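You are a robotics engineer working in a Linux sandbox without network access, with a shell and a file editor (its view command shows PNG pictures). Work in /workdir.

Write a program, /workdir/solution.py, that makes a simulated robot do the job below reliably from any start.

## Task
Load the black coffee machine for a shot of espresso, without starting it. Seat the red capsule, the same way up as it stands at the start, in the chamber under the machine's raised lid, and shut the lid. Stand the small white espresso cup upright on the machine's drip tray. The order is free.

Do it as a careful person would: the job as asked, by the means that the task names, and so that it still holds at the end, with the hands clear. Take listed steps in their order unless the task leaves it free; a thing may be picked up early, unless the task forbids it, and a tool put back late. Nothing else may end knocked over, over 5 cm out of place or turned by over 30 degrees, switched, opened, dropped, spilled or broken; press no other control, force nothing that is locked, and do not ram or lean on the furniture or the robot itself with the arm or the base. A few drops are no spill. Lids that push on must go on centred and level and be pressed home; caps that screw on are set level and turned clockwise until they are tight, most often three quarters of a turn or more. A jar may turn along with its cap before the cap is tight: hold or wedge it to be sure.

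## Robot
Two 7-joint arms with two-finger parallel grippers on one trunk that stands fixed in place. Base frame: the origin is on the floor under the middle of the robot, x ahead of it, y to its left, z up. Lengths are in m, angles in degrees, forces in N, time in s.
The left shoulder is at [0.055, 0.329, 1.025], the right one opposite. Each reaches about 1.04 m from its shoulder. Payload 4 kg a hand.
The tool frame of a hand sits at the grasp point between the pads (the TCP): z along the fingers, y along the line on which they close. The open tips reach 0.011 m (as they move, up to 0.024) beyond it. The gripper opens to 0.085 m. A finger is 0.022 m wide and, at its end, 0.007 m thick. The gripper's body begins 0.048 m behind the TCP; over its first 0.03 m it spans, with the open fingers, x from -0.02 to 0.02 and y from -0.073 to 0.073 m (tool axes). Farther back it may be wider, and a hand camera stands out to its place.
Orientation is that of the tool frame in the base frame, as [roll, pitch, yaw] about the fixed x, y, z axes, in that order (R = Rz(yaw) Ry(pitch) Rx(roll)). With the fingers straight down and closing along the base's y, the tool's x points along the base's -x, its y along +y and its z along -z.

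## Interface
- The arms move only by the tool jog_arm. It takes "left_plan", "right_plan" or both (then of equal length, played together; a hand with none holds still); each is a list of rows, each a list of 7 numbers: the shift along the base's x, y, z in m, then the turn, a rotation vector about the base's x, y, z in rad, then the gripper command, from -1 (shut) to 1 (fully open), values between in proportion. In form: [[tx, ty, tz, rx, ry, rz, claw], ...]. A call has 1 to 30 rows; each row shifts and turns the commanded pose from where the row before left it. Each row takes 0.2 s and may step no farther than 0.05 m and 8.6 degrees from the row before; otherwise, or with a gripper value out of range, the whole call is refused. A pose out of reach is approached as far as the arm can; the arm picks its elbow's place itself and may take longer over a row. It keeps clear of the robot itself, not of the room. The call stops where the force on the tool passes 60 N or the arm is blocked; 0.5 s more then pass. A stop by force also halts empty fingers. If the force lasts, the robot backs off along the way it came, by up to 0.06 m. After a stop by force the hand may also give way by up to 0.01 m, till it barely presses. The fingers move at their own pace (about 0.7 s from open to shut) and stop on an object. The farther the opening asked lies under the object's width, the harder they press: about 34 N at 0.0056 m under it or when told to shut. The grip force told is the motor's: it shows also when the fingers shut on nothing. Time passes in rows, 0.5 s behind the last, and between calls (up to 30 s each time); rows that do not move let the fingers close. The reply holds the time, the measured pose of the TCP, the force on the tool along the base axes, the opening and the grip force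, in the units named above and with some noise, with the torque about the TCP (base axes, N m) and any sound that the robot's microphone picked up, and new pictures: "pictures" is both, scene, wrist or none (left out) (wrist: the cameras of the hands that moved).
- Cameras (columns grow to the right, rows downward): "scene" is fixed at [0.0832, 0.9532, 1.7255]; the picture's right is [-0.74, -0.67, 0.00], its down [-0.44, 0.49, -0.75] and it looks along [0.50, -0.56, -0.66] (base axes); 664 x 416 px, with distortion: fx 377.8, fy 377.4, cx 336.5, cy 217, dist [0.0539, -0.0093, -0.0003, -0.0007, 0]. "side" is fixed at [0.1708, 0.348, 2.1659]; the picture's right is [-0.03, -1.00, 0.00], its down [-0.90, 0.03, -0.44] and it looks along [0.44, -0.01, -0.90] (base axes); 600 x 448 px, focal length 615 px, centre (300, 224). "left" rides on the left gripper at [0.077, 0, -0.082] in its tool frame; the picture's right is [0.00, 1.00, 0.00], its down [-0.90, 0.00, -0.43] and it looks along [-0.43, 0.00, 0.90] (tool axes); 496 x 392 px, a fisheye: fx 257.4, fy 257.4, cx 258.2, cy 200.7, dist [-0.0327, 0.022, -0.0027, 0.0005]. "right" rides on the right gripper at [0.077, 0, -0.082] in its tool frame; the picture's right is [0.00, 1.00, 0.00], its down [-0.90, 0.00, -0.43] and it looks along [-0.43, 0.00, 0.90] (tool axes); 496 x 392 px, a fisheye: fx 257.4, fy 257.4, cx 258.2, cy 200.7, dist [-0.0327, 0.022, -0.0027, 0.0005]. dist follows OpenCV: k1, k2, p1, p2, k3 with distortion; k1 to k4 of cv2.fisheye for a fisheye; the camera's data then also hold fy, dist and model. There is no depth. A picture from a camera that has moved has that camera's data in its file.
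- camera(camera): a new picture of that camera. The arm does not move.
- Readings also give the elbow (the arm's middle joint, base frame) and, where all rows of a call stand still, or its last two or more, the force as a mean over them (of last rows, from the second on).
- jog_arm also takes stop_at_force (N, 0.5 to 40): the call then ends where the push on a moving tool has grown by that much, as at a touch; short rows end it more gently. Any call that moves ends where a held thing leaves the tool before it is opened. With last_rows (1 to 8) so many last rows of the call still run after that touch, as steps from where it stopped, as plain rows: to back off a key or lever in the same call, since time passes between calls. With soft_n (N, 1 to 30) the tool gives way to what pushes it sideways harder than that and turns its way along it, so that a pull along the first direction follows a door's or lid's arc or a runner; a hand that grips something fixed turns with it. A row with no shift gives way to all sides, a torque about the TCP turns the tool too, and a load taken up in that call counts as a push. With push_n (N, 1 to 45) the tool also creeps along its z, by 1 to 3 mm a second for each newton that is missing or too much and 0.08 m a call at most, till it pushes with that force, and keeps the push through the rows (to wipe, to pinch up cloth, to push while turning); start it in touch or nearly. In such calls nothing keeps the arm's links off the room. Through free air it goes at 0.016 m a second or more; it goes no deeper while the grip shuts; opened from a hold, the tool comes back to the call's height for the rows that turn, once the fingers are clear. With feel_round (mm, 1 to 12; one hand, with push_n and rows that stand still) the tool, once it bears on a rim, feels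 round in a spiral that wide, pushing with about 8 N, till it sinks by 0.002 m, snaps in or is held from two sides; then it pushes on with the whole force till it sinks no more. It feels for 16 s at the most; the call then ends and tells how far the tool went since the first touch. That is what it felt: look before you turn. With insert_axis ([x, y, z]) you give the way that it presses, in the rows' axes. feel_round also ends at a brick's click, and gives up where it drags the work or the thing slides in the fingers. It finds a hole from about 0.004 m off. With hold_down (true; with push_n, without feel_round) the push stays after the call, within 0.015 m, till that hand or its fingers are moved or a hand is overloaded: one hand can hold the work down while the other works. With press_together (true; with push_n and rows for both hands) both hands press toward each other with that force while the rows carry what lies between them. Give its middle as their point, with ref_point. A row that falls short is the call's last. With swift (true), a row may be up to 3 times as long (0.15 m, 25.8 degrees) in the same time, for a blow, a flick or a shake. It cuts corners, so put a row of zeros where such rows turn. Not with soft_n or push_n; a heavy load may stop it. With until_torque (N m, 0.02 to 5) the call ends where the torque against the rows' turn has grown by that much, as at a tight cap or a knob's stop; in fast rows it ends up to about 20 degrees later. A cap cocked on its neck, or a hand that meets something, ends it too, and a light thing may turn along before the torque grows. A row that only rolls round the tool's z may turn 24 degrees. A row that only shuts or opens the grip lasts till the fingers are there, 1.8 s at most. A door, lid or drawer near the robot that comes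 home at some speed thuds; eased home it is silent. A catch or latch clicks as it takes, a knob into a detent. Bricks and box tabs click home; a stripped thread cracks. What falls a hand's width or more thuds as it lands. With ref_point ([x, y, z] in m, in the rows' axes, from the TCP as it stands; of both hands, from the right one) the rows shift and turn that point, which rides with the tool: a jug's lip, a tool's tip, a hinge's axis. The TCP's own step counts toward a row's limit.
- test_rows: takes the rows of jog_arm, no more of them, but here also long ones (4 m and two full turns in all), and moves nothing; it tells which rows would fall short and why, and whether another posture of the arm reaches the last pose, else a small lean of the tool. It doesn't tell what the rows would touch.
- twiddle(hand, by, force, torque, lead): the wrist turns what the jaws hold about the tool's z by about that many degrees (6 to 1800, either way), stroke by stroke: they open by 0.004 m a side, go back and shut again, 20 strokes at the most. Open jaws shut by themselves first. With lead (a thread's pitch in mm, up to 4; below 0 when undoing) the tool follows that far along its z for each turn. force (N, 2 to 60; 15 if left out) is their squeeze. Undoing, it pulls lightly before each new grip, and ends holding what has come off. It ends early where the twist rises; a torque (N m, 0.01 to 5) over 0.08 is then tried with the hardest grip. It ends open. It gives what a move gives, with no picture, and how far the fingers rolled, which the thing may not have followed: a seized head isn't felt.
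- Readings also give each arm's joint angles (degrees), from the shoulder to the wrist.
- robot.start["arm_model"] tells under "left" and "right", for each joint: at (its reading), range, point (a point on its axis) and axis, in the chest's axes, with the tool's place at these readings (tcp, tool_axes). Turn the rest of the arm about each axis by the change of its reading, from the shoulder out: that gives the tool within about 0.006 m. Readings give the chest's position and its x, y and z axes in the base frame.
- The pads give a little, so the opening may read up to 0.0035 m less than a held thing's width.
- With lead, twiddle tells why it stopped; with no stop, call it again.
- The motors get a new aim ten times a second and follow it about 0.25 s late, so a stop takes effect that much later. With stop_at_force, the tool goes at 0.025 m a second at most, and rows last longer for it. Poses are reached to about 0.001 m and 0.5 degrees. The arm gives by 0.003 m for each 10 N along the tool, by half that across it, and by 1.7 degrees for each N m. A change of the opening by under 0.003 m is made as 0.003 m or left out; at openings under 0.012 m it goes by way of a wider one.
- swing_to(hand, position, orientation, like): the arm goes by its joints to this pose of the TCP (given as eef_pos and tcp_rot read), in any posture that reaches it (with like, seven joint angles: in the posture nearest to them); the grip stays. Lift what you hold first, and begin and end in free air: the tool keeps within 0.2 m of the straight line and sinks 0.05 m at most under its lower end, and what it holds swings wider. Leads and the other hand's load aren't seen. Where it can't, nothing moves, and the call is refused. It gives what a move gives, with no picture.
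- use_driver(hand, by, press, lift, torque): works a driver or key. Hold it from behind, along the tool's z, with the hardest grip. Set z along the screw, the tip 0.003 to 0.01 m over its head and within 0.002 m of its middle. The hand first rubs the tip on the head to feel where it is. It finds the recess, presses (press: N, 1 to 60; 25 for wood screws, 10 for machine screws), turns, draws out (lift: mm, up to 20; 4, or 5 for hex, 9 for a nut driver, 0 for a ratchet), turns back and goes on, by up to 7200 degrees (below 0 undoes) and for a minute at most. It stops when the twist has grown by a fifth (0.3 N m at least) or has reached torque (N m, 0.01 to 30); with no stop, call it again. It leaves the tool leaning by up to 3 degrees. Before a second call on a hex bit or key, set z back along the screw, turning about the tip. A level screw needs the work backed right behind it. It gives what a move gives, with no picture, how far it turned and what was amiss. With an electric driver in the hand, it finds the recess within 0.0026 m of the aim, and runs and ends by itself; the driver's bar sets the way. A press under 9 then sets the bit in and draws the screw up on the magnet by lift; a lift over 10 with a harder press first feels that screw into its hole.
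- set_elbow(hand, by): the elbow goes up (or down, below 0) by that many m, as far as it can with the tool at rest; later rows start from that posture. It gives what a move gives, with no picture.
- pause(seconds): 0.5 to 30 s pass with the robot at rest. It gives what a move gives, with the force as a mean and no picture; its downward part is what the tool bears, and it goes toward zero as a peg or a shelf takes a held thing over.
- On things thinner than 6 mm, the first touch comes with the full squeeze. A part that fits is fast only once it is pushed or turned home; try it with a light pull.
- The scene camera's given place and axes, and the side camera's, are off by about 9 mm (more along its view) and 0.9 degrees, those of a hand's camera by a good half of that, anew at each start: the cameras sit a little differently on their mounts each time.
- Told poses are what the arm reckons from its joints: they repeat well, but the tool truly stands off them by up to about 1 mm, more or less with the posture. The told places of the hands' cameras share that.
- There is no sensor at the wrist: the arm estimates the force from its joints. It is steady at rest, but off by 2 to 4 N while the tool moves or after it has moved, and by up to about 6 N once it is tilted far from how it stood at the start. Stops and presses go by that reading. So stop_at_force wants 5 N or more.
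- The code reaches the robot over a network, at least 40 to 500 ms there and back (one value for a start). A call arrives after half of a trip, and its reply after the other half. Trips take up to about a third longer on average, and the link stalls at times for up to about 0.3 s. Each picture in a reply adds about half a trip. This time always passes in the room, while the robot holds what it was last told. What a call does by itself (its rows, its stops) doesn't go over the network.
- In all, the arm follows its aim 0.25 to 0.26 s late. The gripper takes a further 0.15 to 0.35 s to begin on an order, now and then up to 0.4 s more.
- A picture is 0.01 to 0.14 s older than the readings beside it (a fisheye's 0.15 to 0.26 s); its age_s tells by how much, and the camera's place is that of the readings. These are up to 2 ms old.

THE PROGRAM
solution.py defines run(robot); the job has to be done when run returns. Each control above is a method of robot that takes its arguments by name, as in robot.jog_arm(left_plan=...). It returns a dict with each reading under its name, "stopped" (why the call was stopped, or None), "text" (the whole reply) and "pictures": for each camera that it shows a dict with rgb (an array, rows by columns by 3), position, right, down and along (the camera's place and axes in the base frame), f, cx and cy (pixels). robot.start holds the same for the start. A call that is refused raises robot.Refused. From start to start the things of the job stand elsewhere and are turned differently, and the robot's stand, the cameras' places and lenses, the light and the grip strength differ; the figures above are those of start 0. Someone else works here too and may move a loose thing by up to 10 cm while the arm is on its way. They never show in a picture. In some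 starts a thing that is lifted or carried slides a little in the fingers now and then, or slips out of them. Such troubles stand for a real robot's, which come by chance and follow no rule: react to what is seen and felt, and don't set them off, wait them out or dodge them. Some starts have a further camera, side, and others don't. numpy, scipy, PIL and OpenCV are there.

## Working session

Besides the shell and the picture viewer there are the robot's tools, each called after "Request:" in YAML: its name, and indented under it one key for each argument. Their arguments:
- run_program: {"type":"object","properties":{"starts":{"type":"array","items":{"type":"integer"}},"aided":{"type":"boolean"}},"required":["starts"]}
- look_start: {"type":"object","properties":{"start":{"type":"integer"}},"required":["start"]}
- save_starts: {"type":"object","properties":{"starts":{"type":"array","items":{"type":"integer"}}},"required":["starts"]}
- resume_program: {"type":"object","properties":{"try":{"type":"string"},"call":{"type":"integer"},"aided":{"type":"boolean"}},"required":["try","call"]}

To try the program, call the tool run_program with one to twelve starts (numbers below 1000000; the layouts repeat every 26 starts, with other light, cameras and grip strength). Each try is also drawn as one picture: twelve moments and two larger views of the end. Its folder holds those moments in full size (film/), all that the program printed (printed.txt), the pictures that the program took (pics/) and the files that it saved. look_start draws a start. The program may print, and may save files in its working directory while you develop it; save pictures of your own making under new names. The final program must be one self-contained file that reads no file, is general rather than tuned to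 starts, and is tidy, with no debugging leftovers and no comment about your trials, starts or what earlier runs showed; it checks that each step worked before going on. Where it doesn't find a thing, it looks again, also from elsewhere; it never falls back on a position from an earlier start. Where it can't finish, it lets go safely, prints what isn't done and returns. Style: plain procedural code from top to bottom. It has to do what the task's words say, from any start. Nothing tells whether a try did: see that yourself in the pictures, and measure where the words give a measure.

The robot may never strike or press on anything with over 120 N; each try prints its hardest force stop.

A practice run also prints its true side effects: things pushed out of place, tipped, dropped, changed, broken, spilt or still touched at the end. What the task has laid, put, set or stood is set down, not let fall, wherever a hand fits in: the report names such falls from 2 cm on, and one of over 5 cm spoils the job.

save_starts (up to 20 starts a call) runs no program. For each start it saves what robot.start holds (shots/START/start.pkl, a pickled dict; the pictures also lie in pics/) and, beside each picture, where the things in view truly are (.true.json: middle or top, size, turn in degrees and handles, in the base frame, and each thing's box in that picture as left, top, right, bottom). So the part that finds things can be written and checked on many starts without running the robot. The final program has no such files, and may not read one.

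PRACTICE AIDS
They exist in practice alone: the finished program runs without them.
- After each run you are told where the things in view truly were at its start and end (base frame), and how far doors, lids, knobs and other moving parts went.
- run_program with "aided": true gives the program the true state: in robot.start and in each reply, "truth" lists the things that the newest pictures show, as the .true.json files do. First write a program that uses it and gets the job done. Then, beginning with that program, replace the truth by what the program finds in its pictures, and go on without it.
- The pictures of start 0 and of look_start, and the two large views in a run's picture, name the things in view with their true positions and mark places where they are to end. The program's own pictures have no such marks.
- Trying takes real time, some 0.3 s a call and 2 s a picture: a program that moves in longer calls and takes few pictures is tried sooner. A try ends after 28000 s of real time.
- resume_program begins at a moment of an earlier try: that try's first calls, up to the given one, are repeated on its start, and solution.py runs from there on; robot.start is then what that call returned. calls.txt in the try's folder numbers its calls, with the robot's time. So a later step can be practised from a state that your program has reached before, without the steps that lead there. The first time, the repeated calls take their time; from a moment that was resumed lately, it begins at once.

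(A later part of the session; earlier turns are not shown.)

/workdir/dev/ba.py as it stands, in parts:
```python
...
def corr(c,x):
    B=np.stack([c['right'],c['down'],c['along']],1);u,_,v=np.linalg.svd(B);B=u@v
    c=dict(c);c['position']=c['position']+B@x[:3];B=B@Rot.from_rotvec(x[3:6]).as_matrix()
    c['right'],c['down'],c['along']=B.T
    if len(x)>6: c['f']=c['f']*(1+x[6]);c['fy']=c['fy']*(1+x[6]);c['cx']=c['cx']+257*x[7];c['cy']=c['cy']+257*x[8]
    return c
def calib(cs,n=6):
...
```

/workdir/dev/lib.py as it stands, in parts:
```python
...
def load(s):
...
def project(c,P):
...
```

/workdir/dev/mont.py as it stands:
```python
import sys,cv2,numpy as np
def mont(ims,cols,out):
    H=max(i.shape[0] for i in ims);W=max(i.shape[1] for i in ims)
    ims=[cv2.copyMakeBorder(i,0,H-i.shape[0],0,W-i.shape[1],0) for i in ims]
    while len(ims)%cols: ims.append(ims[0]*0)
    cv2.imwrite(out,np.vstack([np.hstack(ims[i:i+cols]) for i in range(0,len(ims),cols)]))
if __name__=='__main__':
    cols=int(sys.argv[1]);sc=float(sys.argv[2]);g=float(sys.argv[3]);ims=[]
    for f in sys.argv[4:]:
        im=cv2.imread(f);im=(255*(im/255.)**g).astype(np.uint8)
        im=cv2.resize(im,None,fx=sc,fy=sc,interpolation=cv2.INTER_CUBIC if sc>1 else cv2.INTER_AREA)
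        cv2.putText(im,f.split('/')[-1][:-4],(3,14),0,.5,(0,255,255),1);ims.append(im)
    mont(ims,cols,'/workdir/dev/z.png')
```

View /workdir/dev/z.png

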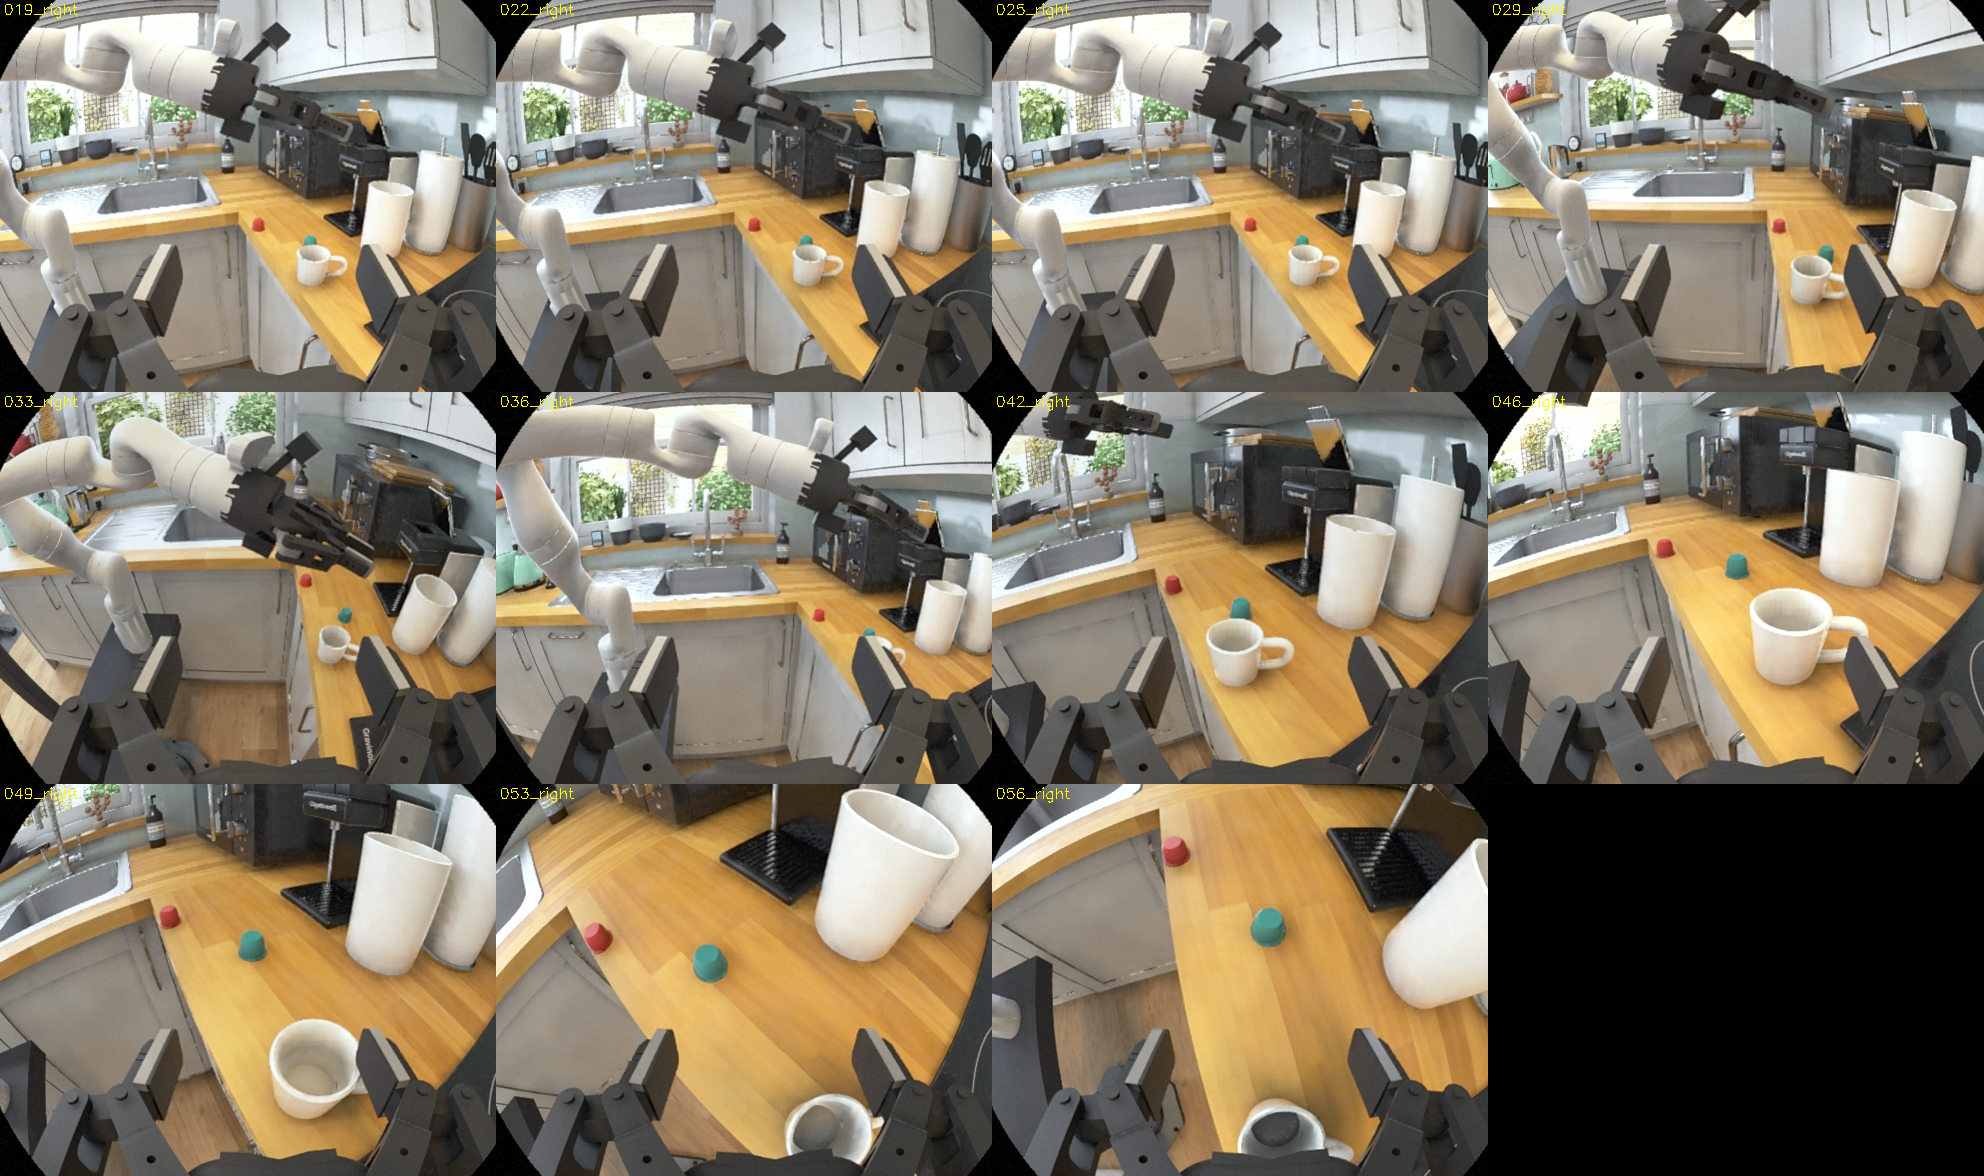

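```bash
cd /workdir/dev; cat > hand2.py <<'E'
from lib import *
from mont import mont
from ba import corr,calib
from scipy.spatial.transform import Rotation as Rot
log,o,M=pickle.load(open('../runs/004_start4/log.pkl','rb'))
cs=[]
for c,q,r in log:
    cs.append(q['pictures'][c])
    print([ (t['centre'],t['yaw']) for t in q['truth'] if t['name']=='espresso cup'],q['time_s'] if 'time_s' in q else '',list(q)[:6])
x=calib([cs[i] for i in (0,3,4,5,6,7,8,9,10)])
cs=[corr(c,x) for c in cs]
def ortho(c,O,ex,ey,xr,yr,S):
    X,Y=np.meshgrid(np.arange(xr[0],xr[1],1/S),np.arange(yr[1],yr[0],-1/S))
    P=O+(X[...,None]*ex+Y[...,None]*ey)/1000
    uv=project(c,P.reshape(-1,3)).reshape(*X.shape,2).astype(np.float32)
    im=cv2.remap(c['rgb'],uv[...,0],uv[...,1],cv2.INTER_CUBIC)
    im=(255*(im/255.)**.7).astype(np.uint8)[:,:,::-1].copy()
    for a in range(xr[0],xr[1],10):
        for b in range(yr[0],yr[1],10):
            cv2.circle(im,(int((a-xr[0])*S),int((yr[1]-b)*S)),1,(0,0,255) if a%50==0 or b%50==0 else (0,255,0),-1)
    return im
r=log[0][2];p=np.array(r['left_eef_pos']);R=Rot.from_euler('xyz',r['left_tcp_rot'],degrees=True).as_matrix()
a=ortho(cs[2],p,R[:,2],R[:,0],(-250,50),(-80,120),3.2)
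b=ortho(cs[5],p,R[:,2],R[:,0],(-250,50),(-80,120),3.2)
h=np.radians(-28);ex=np.array([np.cos(h),np.sin(h),0])
c=ortho(cs[6],np.array([.603,.156,.92]),ex,np.array([0,0,1.]),(-50,100),(-20,80),6.4)
d=ortho(cs[9],np.array([.821,.33,1.15]),np.array([1.,0,0]),np.array([0,0,1.]),(-100,100),(-50,150),3.2)
d=ortho(cs[6],np.array([.821,.33,1.15]),np.array([1.,0,0]),np.array([0,0,1.]),(-100,100),(-50,150),3.2)
e=ortho(cs[3],np.array([.821,.33,1.15]),np.array([1.,0,0]),np.array([0,0,1.]),(-50,50),(-50,150),3.2)
mont([a,b,c,np.hstack([d,e])],2,'z.png')
E
python3 hand2.py
```

```text
[([0.603, 0.156, 0.949], -28.0)]  ['stopped', 'text', 'taken', 'truth', 'pictures']
[([0.603, 0.156, 0.949], -28.0)]  ['stopped', 'text', 'taken', 'truth', 'pictures']
[([0.603, 0.156, 0.949], -28.0)]  ['stopped', 'text', 'taken', 'truth', 'pictures']
[([0.603, 0.156, 0.949], -28.0)]  ['stopped', 'text', 'taken', 'truth', 'pictures']
[([0.603, 0.156, 0.949], -28.0)]  ['stopped', 'text', 'taken', 'truth', 'pictures']
[([0.603, 0.156, 0.949], -28.0)]  ['stopped', 'text', 'taken', 'truth', 'pictures']
[([0.603, 0.156, 0.949], -28.0)]  ['stopped', 'text', 'taken', 'truth', 'pictures']
[([0.617, 0.081, 0.949], -36.0)]  ['stopped', 'text', 'taken', 'truth', 'pictures']
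[([0.617, 0.081, 0.949], -36.0)]  ['stopped', 'text', 'taken', 'truth', 'pictures']
[([0.617, 0.081, 0.949], -36.0)]  ['stopped', 'text', 'taken', 'truth', 'pictures']
[([0.617, 0.081, 0.949], -36.0)]  ['stopped', 'text', 'taken', 'truth', 'pictures']
845 0.287551861635597 0.26432736450621663 [0.23353139 3.72802955 0.94574929] [ 0.26145828 -0.29597133 -0.0778399 ] [] [0.12172183 0.26432736 0.58645001 1.3290279 ]
```

View /workdir/dev/z.png

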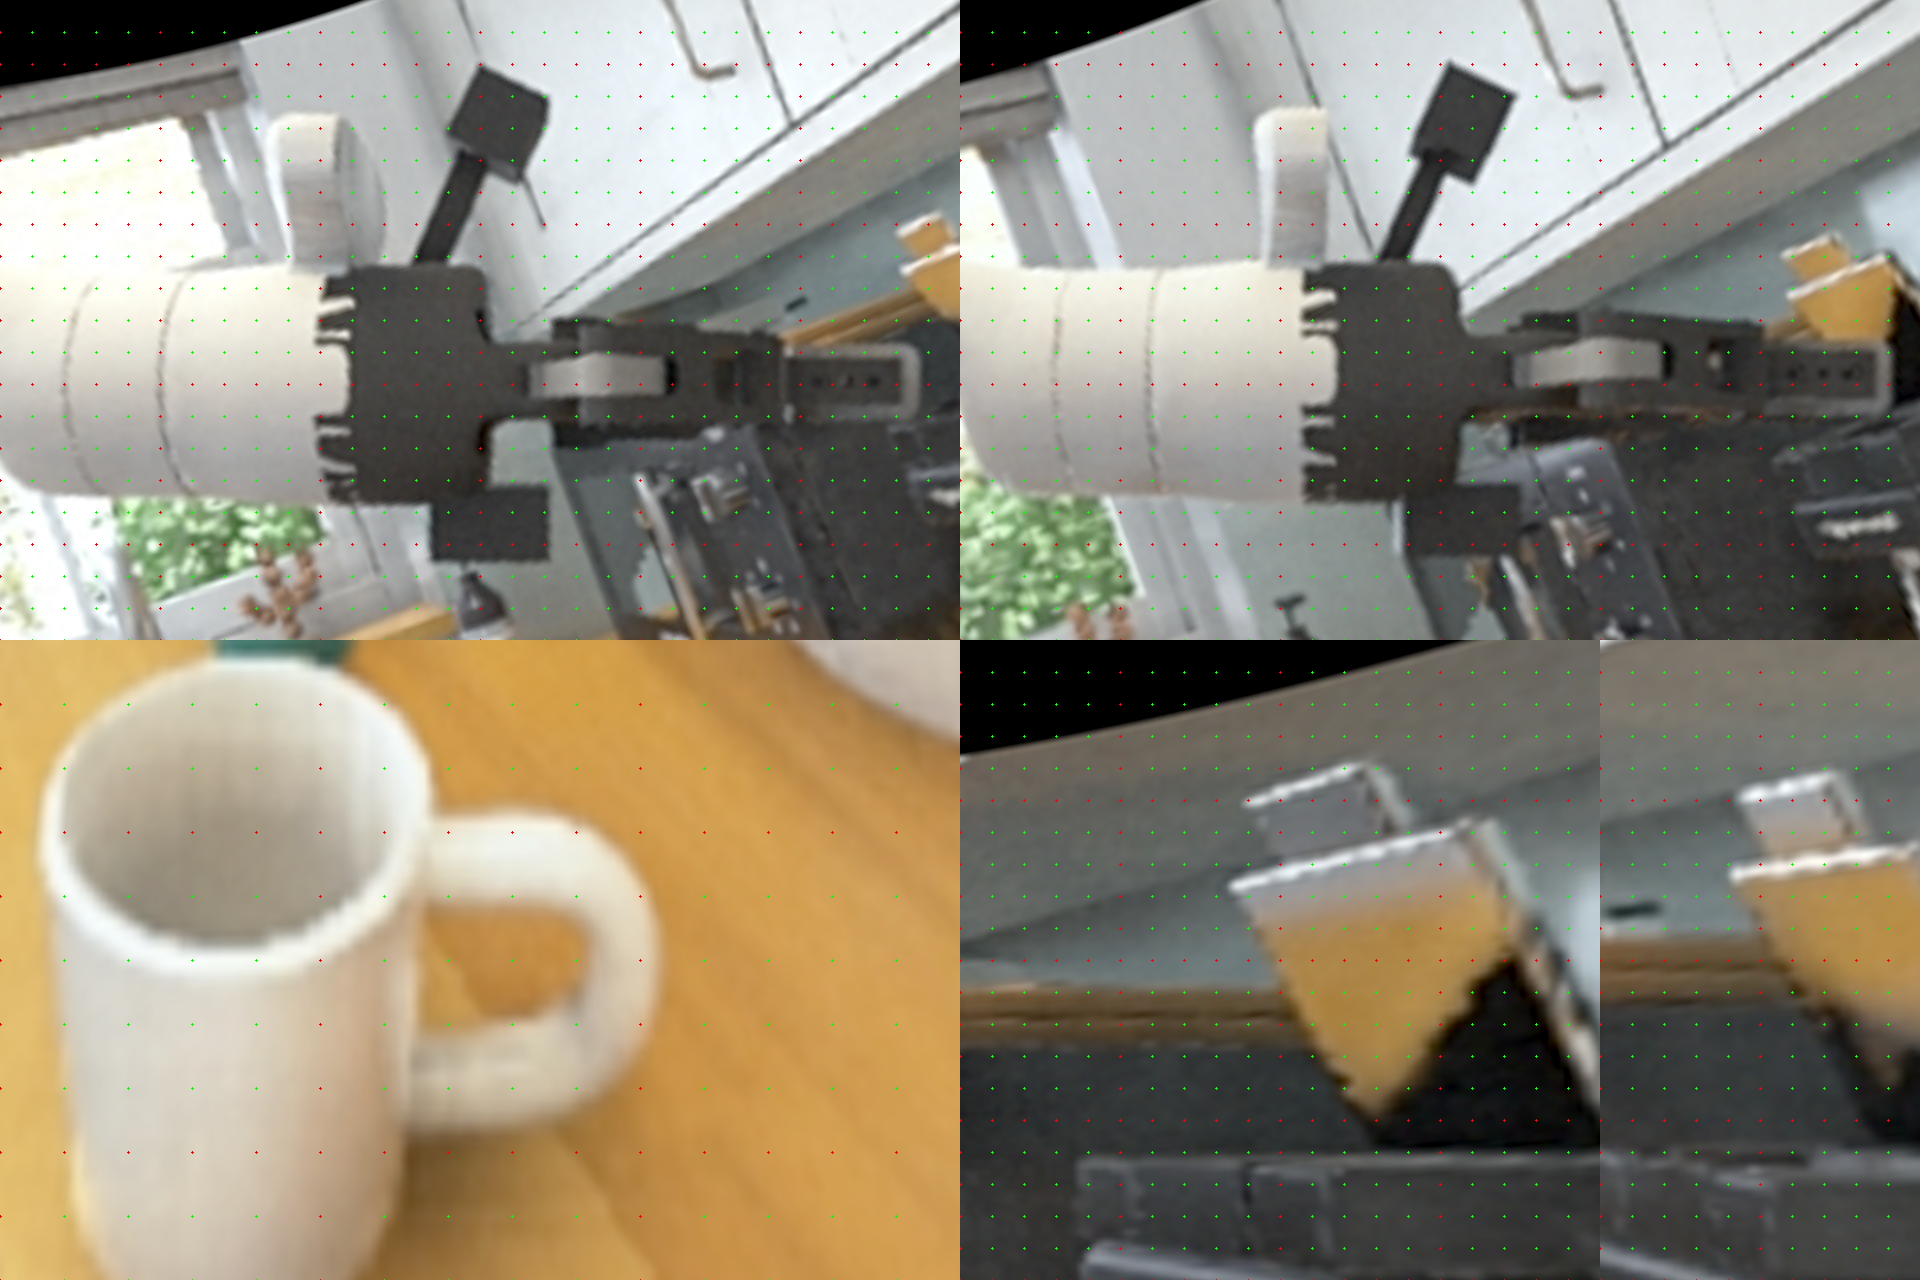

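```bash
cd /workdir; cat > solution.py <<'E'
import numpy as np, pickle
from scipy.spatial.transform import Rotation

COUNTER = 0.92
HEAD_TOP = 1.138
TRAY_TOP = 0.936
HINGE = np.array([0.061, 0.0, 1.146])
FIXTURES = np.array([
    [-0.061, 0.05, -0.064, 0.064, 0.80, 0.936],
    [-0.036, 0.05, -0.048, 0.048, 1.07, 1.138],
    [-0.018, 0.00, -0.009, 0.009, 1.05, 1.07],
    [0.046, 0.30, -0.064, 0.064, 0.80, 1.14],
    [0.000, 0.06, -0.042, 0.042, 1.20, 1.26],
    [-0.08, 0.35, 0.19, 0.70, 0.80, 1.24],
    [0.015, 0.35, -0.22, 0.90, 1.34, 2.00],
    [-0.275, 0.35, -1.5, 1.00, 0.80, 0.924],
])
LOG = open('log.txt', 'w')
def log(*a):
    print(*[np.round(x, 4) if isinstance(x, (np.ndarray, float)) else x for x in a], file=LOG, flush=True)

def heading(az):
    return np.array([np.cos(np.radians(az)), np.sin(np.radians(az)), 0.0])
def wrap(a):
    return (a + 180) % 360 - 180
UP = np.array([0, 0, 1.0])
def axes(az, tilt):
    f, c, s = heading(az), np.cos(np.radians(tilt)), np.sin(np.radians(tilt))
    x, z = c * f + s * UP, s * f - c * UP
    return np.stack([x, np.cross(z, x), z], 1)
def pose(p, az, tilt):
    return np.array([*p, az, tilt], float)
def shifted(q, d):
    return q + np.array([*d, 0, 0])
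def tool(s):
    r, h = s['reading'], s['hand']
    R = Rotation.from_euler('xyz', r[h + '_tcp_rot'], degrees=True).as_matrix()
    return s['M'].T @ (np.array(r[h + '_eef_pos']) - s['o']), s['M'].T @ R
def here(s):
    p, R = tool(s)
    az = s['az'] + wrap(np.degrees(np.arctan2(R[0, 1], -R[1, 1])) - s['az'])
    return pose(p, az, np.degrees(np.arctan2(R[:, 2] @ heading(az), -R[2, 2])))
def between(path, step, turn):
    out = []
    for a, b in zip(path, path[1:]):
        n = int(max(np.linalg.norm((b - a)[:3]) / step, np.linalg.norm((b - a)[3:]) / turn)) + 1
        out += [a + (b - a) * (i + 1) / n for i in range(n)]
    return out
def rows_to(s, path, step, turn):
    p, R = tool(s)
    rows = []
    for q in between([here(s), *path], step, turn):
        Q = axes(*q[3:])
        rows.append([*(s['M'] @ (q[:3] - p)).tolist(), *(s['M'] @ Rotation.from_matrix(Q @ R.T).as_rotvec()).tolist(), s['claw']])
        p, R = q[:3], Q
    return rows
def reachable(s, path):
    t = s['robot'].test_rows(**{s['hand'] + '_plan': rows_to(s, path, 0.4, 60)})['text']
    if 'fall short' in t: log('   test:', t[:200])
    return 'fall short' not in t
def move(s, path, step=0.03, **kw):
    rows = rows_to(s, path, step, 6)
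    if not kw: rows += [[0] * 6 + [s['claw']]]
    for i in range(0, len(rows), 30):
        r = s['reading'] = s['robot'].jog_arm(**{s['hand'] + '_plan': rows[i:i + 30]}, **kw)
        s['az'] = here(s)[3]
        if r['stopped']: break
    s['az'] = path[-1][3]
    h = s['hand']
    log('move', path[-1], 'err', here(s) - path[-1], r['stopped'], [int(x) for x in r[h + '_joint angles']], 'elb', round(r[h + '_elbow'][2], 2), r[h + '_ft_force'], r[h + '_finger_gap'], r['time_s'], [l for l in r['text'].split('\n') if 'sound' in l or 'heard' in l or 'reach' in l])
    return not r['stopped'] and np.linalg.norm((here(s) - path[-1])[:3]) < 0.005
def grip(s, gap):
    s['claw'] = float(np.clip(gap / 0.0425 - 1, -1, 1))
    r = s['reading'] = s['robot'].jog_arm(**{s['hand'] + '_plan': [[0] * 6 + [s['claw']]] * 3})
    log('grip', gap, r[s['hand'] + '_finger_gap'], r[s['hand'] + '_finger_force'], [l for l in r['text'].split('\n') if 'sound' in l or 'heard' in l])
    return r[s['hand'] + '_finger_gap']
def look(s, tag):
    r = s['robot'].camera(camera=s['hand'])
    T = s['T']
    for t in r['truth']:
        key = t['name']
        if key == 'coffee capsule':
            p = s['M'].T @ (np.array(t['centre']) - s['o'])
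            key = 'teal' if np.linalg.norm(p[:2] - [-.176, -.06]) < .003 else 'red'
        T[key] = t
    s['pics'].append(dict(tag=tag, pic=r['pictures'][s['hand']], reading={k: v for k, v in s['reading'].items() if k not in ('pictures', 'truth')}, T=dict(T), claw=s['claw']))
    pickle.dump((s['pics'], s['o'], s['M'], s['hand']), open('log.pkl', 'wb'))
    log(' look', tag, 'red', red(s) if 'red' in T else None, T.get('red', {}).get('tilt'), 'cup', cup(s), T['espresso cup']['tilt'], 'lid', T['capsule lid']['now'])
def red(s):
    return s['M'].T @ (np.array(s['T']['red']['centre']) - s['o']) - [0, 0, .013]
def cup(s):
    t = s['T']['espresso cup']
    h = wrap(t['yaw'] - s['yaw'])
    return np.array([*(s['M'].T @ (np.array(t['centre']) - s['o']) - 0.0145 * heading(h) - [0, 0, .029]), h])

def hand_balls(gap):
    g = gap / 2
    half = [[0, g + .003, .008, .009], [0, g + .003, -.008, .009], [0, g + .012, -.026, .015], [0, g + .012, -.045, .018], [0, .048, -.066, .02], [0, .017, -.068, .02], [.065, .024, -.154, .023]]
    mid = [[-.043, 0, -.091, .017], [-.043, 0, -.104, .017], [.082, 0, -.094, .019], [0, 0, -.125, .04]] + [[0, 0, z, .046] for z in np.arange(-.16, -.33, -.03)]
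    return np.array(half + [[x, -y, z, r] for x, y, z, r in half] + mid)
def clearance(path, balls, posts):
    P = np.concatenate([q[:3] + balls[:, :3] @ axes(*q[3:]).T for q in path])
    r = np.tile(balls[:, 3], len(path))
    d = np.maximum(FIXTURES[:, ::2] - P[:, None], P[:, None] - FIXTURES[:, 1::2])
    out = (np.linalg.norm(np.maximum(d, 0), axis=2).min(1) - r).min()
    for x, y, radius, top in posts:
        d = np.stack([np.hypot(P[:, 0] - x, P[:, 1] - y) - radius, P[:, 2] - top], 1)
        out = min(out, (np.linalg.norm(np.maximum(d, 0), axis=1) - r).min())
    return out
def natural(s, p):
    d = p - s['shoulder']
    return np.degrees(np.arctan2(d[1], d[0]))
def route(s, a, b, balls, posts, margin=0.012):
    for back, rise in ((None, 0), (-.17, 0), (-.22, 0), (None, .06), (-.22, .06), (-.28, 0), (-.22, .12), (-.3, .15)):
        top = max(a[2], b[2]) + rise
        a1, b1 = a.copy(), b.copy()
        a1[2] = b1[2] = top
        via = [a1, b1] if back is None else [a1, np.r_[min(a[0], back), a1[1:]], np.r_[min(b[0], back), b1[1:]], b1]
        path = [q for q, p in zip(via + [b], [a] + via) if np.abs(q - p).max() > 1e-6]
        if path and clearance(between([a] + path, .02, 8), balls, posts) > margin or not path:
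            return path or [b]
    return None

def run(robot):
    T = {t['name']: t for t in robot.start['truth']}
    yaw = T['capsule chamber']['yaw']
    o = np.array(T['capsule chamber']['top'][:2] + [0]); M = Rotation.from_euler('z', yaw, degrees=True).as_matrix()
    hand = 'left' if o[1] > 0 else 'right'
    s = dict(robot=robot, reading=robot.start, o=o, M=M, yaw=yaw, hand=hand, claw=1.0, T=T, pics=[])
    m = robot.start['arm_model'][hand]
    s['shoulder'] = M.T @ (np.array(m['point'][1]) + robot.start['chest position'] - o)
    s['az'] = 180 * np.sign(m['at'][6] * m['axis'][6][2]) - yaw
    az0 = 0.45 * natural(s, np.zeros(3))
    q = here(s)
    move(s, [pose([q[0], q[1], 1.2], (q[3] + az0) / 2, 0), pose([q[0], q[1], 1.21], az0, 0), pose([-.32, -.08, 1.21], az0, 45)])
    look(s, 'survey')
    for d in (-20, 25):
        move(s, [pose(-.12 * heading(az0 + d) + 1.19 * UP, az0 + d, 60)]); look(s, 'machine')
    posts = [(-.021, -.134, .052, 1.07), (-.176, -.06, .018, .946), (.109, -.18, .062, 1.2)]
    move(s, [pose([-.2, -.05, 1.15], az0, 60)])
    # cup
    TILT = 66
    for attempt in range(4):
        c = cup(s); P = posts + [(*red(s)[:2], .018, .946)]
        opts = []
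        for phi in (-45, -35, -20, 0, 20, 35, 45, 150, 160, 170, 180, -170, -160, -150):
            az = wrap(c[3] - phi)
            if abs(az) > 100: continue
            g = pose(c[:3] - .003 * heading(az) + .055 * UP, az, TILT)
            cl = clearance([g, shifted(g, .05 * UP)], hand_balls(.085), P)
            if cl > .005: opts.append((abs(az - .6 * natural(s, c[:3])) + (25 if abs(phi) < 30 else 0) + 2000 * max(0, .02 - cl), phi, g))
        plan = None
        for cost, phi, g in sorted(opts, key=lambda x: x[0]):
            azp = float(np.clip(np.sign(phi) * 48 - phi, -12, 12)) if abs(phi) < 90 else 0.
            x = min(-.011, .037 - .067 * np.cos(np.radians(azp + phi)))
            put = pose(np.array([x, 0, TRAY_TOP + .055]) - .003 * heading(azp), azp, TILT)
            pre = shifted(put, [-.11, 0, .015])
            Q = axes(*g[3:])
            load = np.array([[*(Q.T @ (c[:3] + d * heading(c[3]) + z * UP - g[:3])), r] for d, z, r in ((0, .03, .031), (.045, .028, .023))])
            hover = shifted(g, .05 * UP)
            to = route(s, here(s), hover, hand_balls(.085), P + [(*c[:2], .03, .978)])
            carry = route(s, shifted(g, .04 * UP), pre, np.vstack([hand_balls(.058), load]), P, .008)
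            log('cup opt', cost, phi, g, to is not None, carry is not None)
            if to and carry and reachable(s, to + [g, shifted(g, .04 * UP)] + carry + [put]):
                plan = 1; break
        if not plan: log('no plan'); return
        move(s, to); look(s, 'cup_hover')
        if np.abs(cup(s) - c)[:3].max() > .002: continue
        move(s, [g], .012); look(s, 'cup_at')
        if np.abs(cup(s) - c)[:3].max() > .002:
            move(s, [hover]); continue
        break
    grip(s, 0); look(s, 'cup_grip')
    move(s, [shifted(g, .04 * UP)], .012); look(s, 'cup_held')
    move(s, carry, .02); look(s, 'cup_held')
    move(s, [shifted(put, .012 * UP)], .015); look(s, 'cup_held')
    move(s, [shifted(put, -.005 * UP)], .002, stop_at_force=5); look(s, 'cup_down')
    grip(s, .078)
    move(s, [shifted(here(s), -.03 * heading(azp) + .012 * UP), shifted(pre, .03 * UP)], .015); look(s, 'cup_done')
    # capsule
    TILT = 57
    grip(s, .06)
    corner = lambda az, tilt, tip: axes(az, tilt) @ [-.011, 0, tip]
    P = posts + [(x, 0, .03, .994)]
    for attempt in range(4):
        c = red(s)
        opts = []
        for az in range(-90, 100, 10):
            g = pose(c + .008 * heading(az) + .012 * UP - corner(az, TILT, .023), az, TILT)
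            cl = clearance([g, shifted(g, .05 * UP)], hand_balls(.06), P)
            if cl > .003: opts.append((abs(az - .6 * natural(s, c)) + 2000 * max(0, .02 - cl), az, g))
        plan = None
        for cost, az, g in sorted(opts, key=lambda x: x[0]):
            put = pose(.008 * heading(az0) + (HEAD_TOP + .0015) * UP - corner(az0, TILT, .023), az0, TILT)
            pre = shifted(put, -.06 * heading(az0) + .025 * UP)
            hover = shifted(g, .04 * UP)
            to = route(s, here(s), hover, hand_balls(.06), P + [(*c[:2], .018, .946)])
            low = shifted(put, -.13 * heading(az0) - .1 * UP)
            carry = route(s, hover, low, hand_balls(.03), P)
            log('cap opt', cost, g, to is not None, carry is not None)
            if to and carry:
                carry += [shifted(low, .125 * UP), pre]
                if reachable(s, to + [g, hover] + carry + [put]):
                    plan = 1; break
        if not plan: log('no plan'); return
        move(s, to); look(s, 'cap_hover')
        if np.abs(red(s) - c).max() > .002: continue
        move(s, [g], .012); look(s, 'cap_at')
        if np.abs(red(s) - c).max() > .002:
            move(s, [hover]); continue
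        break
    grip(s, 0); look(s, 'cap_grip')
    move(s, [hover], .012); look(s, 'cap_held')
    move(s, carry, .02); look(s, 'cap_pre')
    off = red(s) - here(s)[:3]
    log('off', off)
    top = pose([-off[0], -off[1], HEAD_TOP + .006 - off[2]], az0, TILT)
    move(s, [shifted(top, .006 * UP), top], .012); look(s, 'cap_over')
    move(s, [np.r_[top[:2], put[2:]]], .002, stop_at_force=5); look(s, 'cap_in')
    grip(s, .045); look(s, 'cap_let')
    move(s, [shifted(here(s), .015 * UP), shifted(pre, -.02 * heading(az0))], .015); look(s, 'cap_done')
    # lid
    grip(s, 0)
    TILT = 66
    at = lambda p: pose(np.array(p) - corner(az0, TILT, .024), az0, TILT)
    arc = lambda a: at(HINGE + .105 * np.array([-np.cos(np.radians(a)), 0, np.sin(np.radians(a))]))
    move(s, [at([-.07, 0, 1.275]), at([.034, 0, 1.275])], .02); look(s, 'lid_over')
    for a in (65, 50, 35, 20):
        move(s, [arc(a + 10), arc(a + 5), arc(a)], .008); look(s, 'lid')
    move(s, [arc(15), arc(10)], .004); look(s, 'lid')
    move(s, [shifted(arc(10), -.03 * UP)], .002, stop_at_force=8); look(s, 'lid')
    log(s['reading']['text'])
    move(s, [shifted(arc(10), -.035 * UP)], .002, stop_at_force=25); look(s, 'lid')
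    log(s['reading']['text'])
    move(s, [arc(20), pose(-.08 * heading(az0) + 1.2 * UP, az0, 60)]); look(s, 'lid_done')
    move(s, [pose([-.17, 0, 1.08], az0, 75)]); look(s, 'end')
    move(s, [pose([-.25, 0, 1.2], az0, 60)])
E
```

```text
(no output)
```

Request:
run_program:
  starts: [4,5]
  aided: true

```text
start 4: the program ran to its end; ended at 114 s after 68 calls; force stops 0; side effects: none; picture: runs/005_start4/film.png
truly, at the start (base frame, m): coffee capsule middle [0.568, 0.402, 0.933], turned -13.0 degrees; capsule chamber top [0.821, 0.33, 1.11], turned 0.0 degrees; capsule lid middle [0.857, 0.33, 1.195], turned to 62.0 degrees (shut 0.0, open 80.0); espresso cup middle [0.603, 0.156, 0.949], turned -28.0 degrees; coffee machine drip tray top [0.812, 0.33, 0.936], turned 0.0 degrees; hob two zone key middle [0.624, -0.325, 0.926], slid to -0.0 (shut 0.0, open 0.002); hob three zone key middle [0.624, -0.365, 0.926], slid to -0.0 (shut 0.0, open 0.002); hob one zone key middle [0.624, -0.285, 0.926], slid to -0.0 (shut 0.0, open 0.002); hob four zone key middle [0.624, -0.405, 0.926], slid to -0.0 (shut 0.0, open 0.002); hob plus key middle [0.624, -0.225, 0.926], slid to -0.0 (shut 0.0, open 0.002); coffee capsule middle [0.645, 0.27, 0.933], turned 0.0 degrees; hob minus key middle [0.624, -0.185, 0.926], slid to -0.0 (shut 0.0, open 0.002); oven temperature dial middle [0.564, -0.425, 0.82], turned to 0.0 degrees (shut 0.0, open 260.0); hob power key middle [0.624, -0.145, 0.926], slid to -0.0 (shut 0.0, open 0.002); oven mode dial middle [0.564, -0.085, 0.82], turned to 0.0 degrees (shut 0.0, open 270.0)
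truly, at the end (base frame, m): coffee capsule middle [0.822, 0.33, 1.123], turned -12.0 degrees; capsule chamber top [0.821, 0.33, 1.11], turned 0.0 degrees; capsule lid middle [0.827, 0.33, 1.149], turned to 2.6 degrees (shut 0.0, open 80.0); espresso cup middle [0.82, 0.318, 0.965], turned -47.0 degrees; coffee machine drip tray top [0.812, 0.33, 0.936], turned 0.0 degrees; coffee capsule middle [0.645, 0.27, 0.933], turned 0.0 degrees; hob two zone key middle [0.624, -0.325, 0.926], slid to -0.0 (shut 0.0, open 0.002); microwave power dial middle [0.76, 0.576, 1.114], turned to 180.0 degrees (shut 0.0, open 180.0); hob three zone key middle [0.624, -0.365, 0.926], slid to -0.0 (shut 0.0, open 0.002); hob one zone key middle [0.624, -0.285, 0.926], slid to -0.0 (shut 0.0, open 0.002); hob four zone key middle [0.624, -0.405, 0.926], slid to -0.0 (shut 0.0, open 0.002); used capsule pot middle [0.8, 0.195, 0.995], turned 0.0 degrees; hob plus key middle [0.624, -0.225, 0.926], slid to -0.0 (shut 0.0, open 0.002); coffee key middle [0.92, 0.33, 1.136], slid to -0.0 (shut 0.0, open 0.002); hob minus key middle [0.624, -0.185, 0.926], slid to -0.0 (shut 0.0, open 0.002); microwave timer dial middle [0.76, 0.576, 1.017], turned to -0.0 degrees (shut 0.0, open 300.0)
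truly, parts that move: capsule lid turns from 0 (shut) to 80 (open) degrees: 62 at the start, 1.8 to 62 on the way, 2.6 at the end; hob two zone key slides from 0 (shut) to 2 (open) mm: -0 at the start, -0 to -0 on the way, -0 at the end; hob three zone key slides from 0 (shut) to 2 (open) mm: -0 at the start, -0 to -0 on the way, -0 at the end; hob one zone key slides from 0 (shut) to 2 (open) mm: -0 at the start, -0 to -0 on the way, -0 at the end; hob four zone key slides from 0 (shut) to 2 (open) mm: -0 at the start, -0 to -0 on the way, -0 at the end; hob plus key slides from 0 (shut) to 2 (open) mm: -0 at the start, -0 to -0 on the way, -0 at the end; hob minus key slides from 0 (shut) to 2 (open) mm: -0 at the start, -0 to -0 on the way, -0 at the end; oven temperature dial turns from 0 (shut) to 260 (open) degrees: 0 at the start, 0 to 0 on the way, 0 at the end

start 5: the program ran to its end; ended at 113 s after 69 calls; force stops 0; side effects: none; picture: runs/005_start5/film.png
truly, at the start (base frame, m): coffee capsule middle [0.704, -0.105, 0.933], turned -105.0 degrees; capsule chamber top [0.849, -0.312, 1.11], turned -45.0 degrees; capsule lid middle [0.874, -0.337, 1.195], turned to 62.0 degrees (shut 0.0, open 80.0); espresso cup middle [0.549, -0.331, 0.949], turned 21.0 degrees; coffee machine drip tray top [0.843, -0.305, 0.936], turned -45.0 degrees; hob power key middle [0.374, -0.508, 0.926], slid to -0.0 (shut 0.0, open 0.002); hob minus key middle [0.346, -0.537, 0.926], slid to -0.0 (shut 0.0, open 0.002); hob plus key middle [0.317, -0.565, 0.926], slid to -0.0 (shut 0.0, open 0.002); oven mode dial middle [0.374, -0.423, 0.82], turned to 0.0 degrees (shut 0.0, open 270.0); hob one zone key middle [0.275, -0.607, 0.926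], slid to -0.0 (shut 0.0, open 0.002); coffee capsule middle [0.682, -0.23, 0.933], turned -45.0 degrees; hob two zone key middle [0.247, -0.636, 0.926], slid to -0.0 (shut 0.0, open 0.002); used capsule pot middle [0.739, -0.392, 0.995], turned -45.0 degrees; hob three zone key middle [0.218, -0.664, 0.926], slid to -0.0 (shut 0.0, open 0.002); hob four zone key middle [0.19, -0.692, 0.926], slid to -0.0 (shut 0.0, open 0.002)
truly, at the end (base frame, m): coffee capsule middle [0.85, -0.314, 1.123], turned -123.0 degrees; capsule chamber top [0.849, -0.312, 1.11], turned -45.0 degrees; capsule lid middle [0.853, -0.316, 1.147], turned to -0.0 degrees (shut 0.0, open 80.0); espresso cup middle [0.856, -0.303, 0.965], turned 7.0 degrees; coffee machine drip tray top [0.843, -0.305, 0.936], turned -45.0 degrees; coffee capsule middle [0.682, -0.23, 0.933], turned -45.0 degrees; microwave power dial middle [0.981, -0.095, 1.114], turned to 180.0 degrees (shut 0.0, open 180.0); used capsule pot middle [0.739, -0.392, 0.995], turned -45.0 degrees; coffee key middle [0.919, -0.382, 1.136], slid to -0.0 (shut 0.0, open 0.002); microwave timer dial middle [0.981, -0.095, 1.017], turned to -0.0 degrees (shut 0.0, open 300.0); capsule coffee machine middle [0.928, -0.391, 1.03], turned -135.0 degrees; kitchen roll middle [0.799, -0.516, 1.04], turned -45.0 degrees
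truly, parts that move: capsule lid turns from 0 (shut) to 80 (open) degrees: 62 at the start, -0 to 62 on the way, -0 at the end; hob power key slides from 0 (shut) to 2 (open) mm: -0 at the start, -0 to -0 on the way, -0 at the end; hob minus key slides from 0 (shut) to 2 (open) mm: -0 at the start, -0 to -0 on the way, -0 at the end; hob plus key slides from 0 (shut) to 2 (open) mm: -0 at the start, -0 to -0 on the way, -0 at the end; oven mode dial turns from 0 (shut) to 270 (open) degrees: 0 at the start, 0 to 0 on the way, 0 at the end; hob one zone key slides from 0 (shut) to 2 (open) mm: -0 at the start, -0 to -0 on the way, -0 at the end; hob two zone key slides from 0 (shut) to 2 (open) mm: -0 at the start, -0 to -0 on the way, -0 at the end; hob three zone key slides from 0 (shut) to 2 (open) mm: -0 at the start, -0 to -0 on the way, -0 at the end
```

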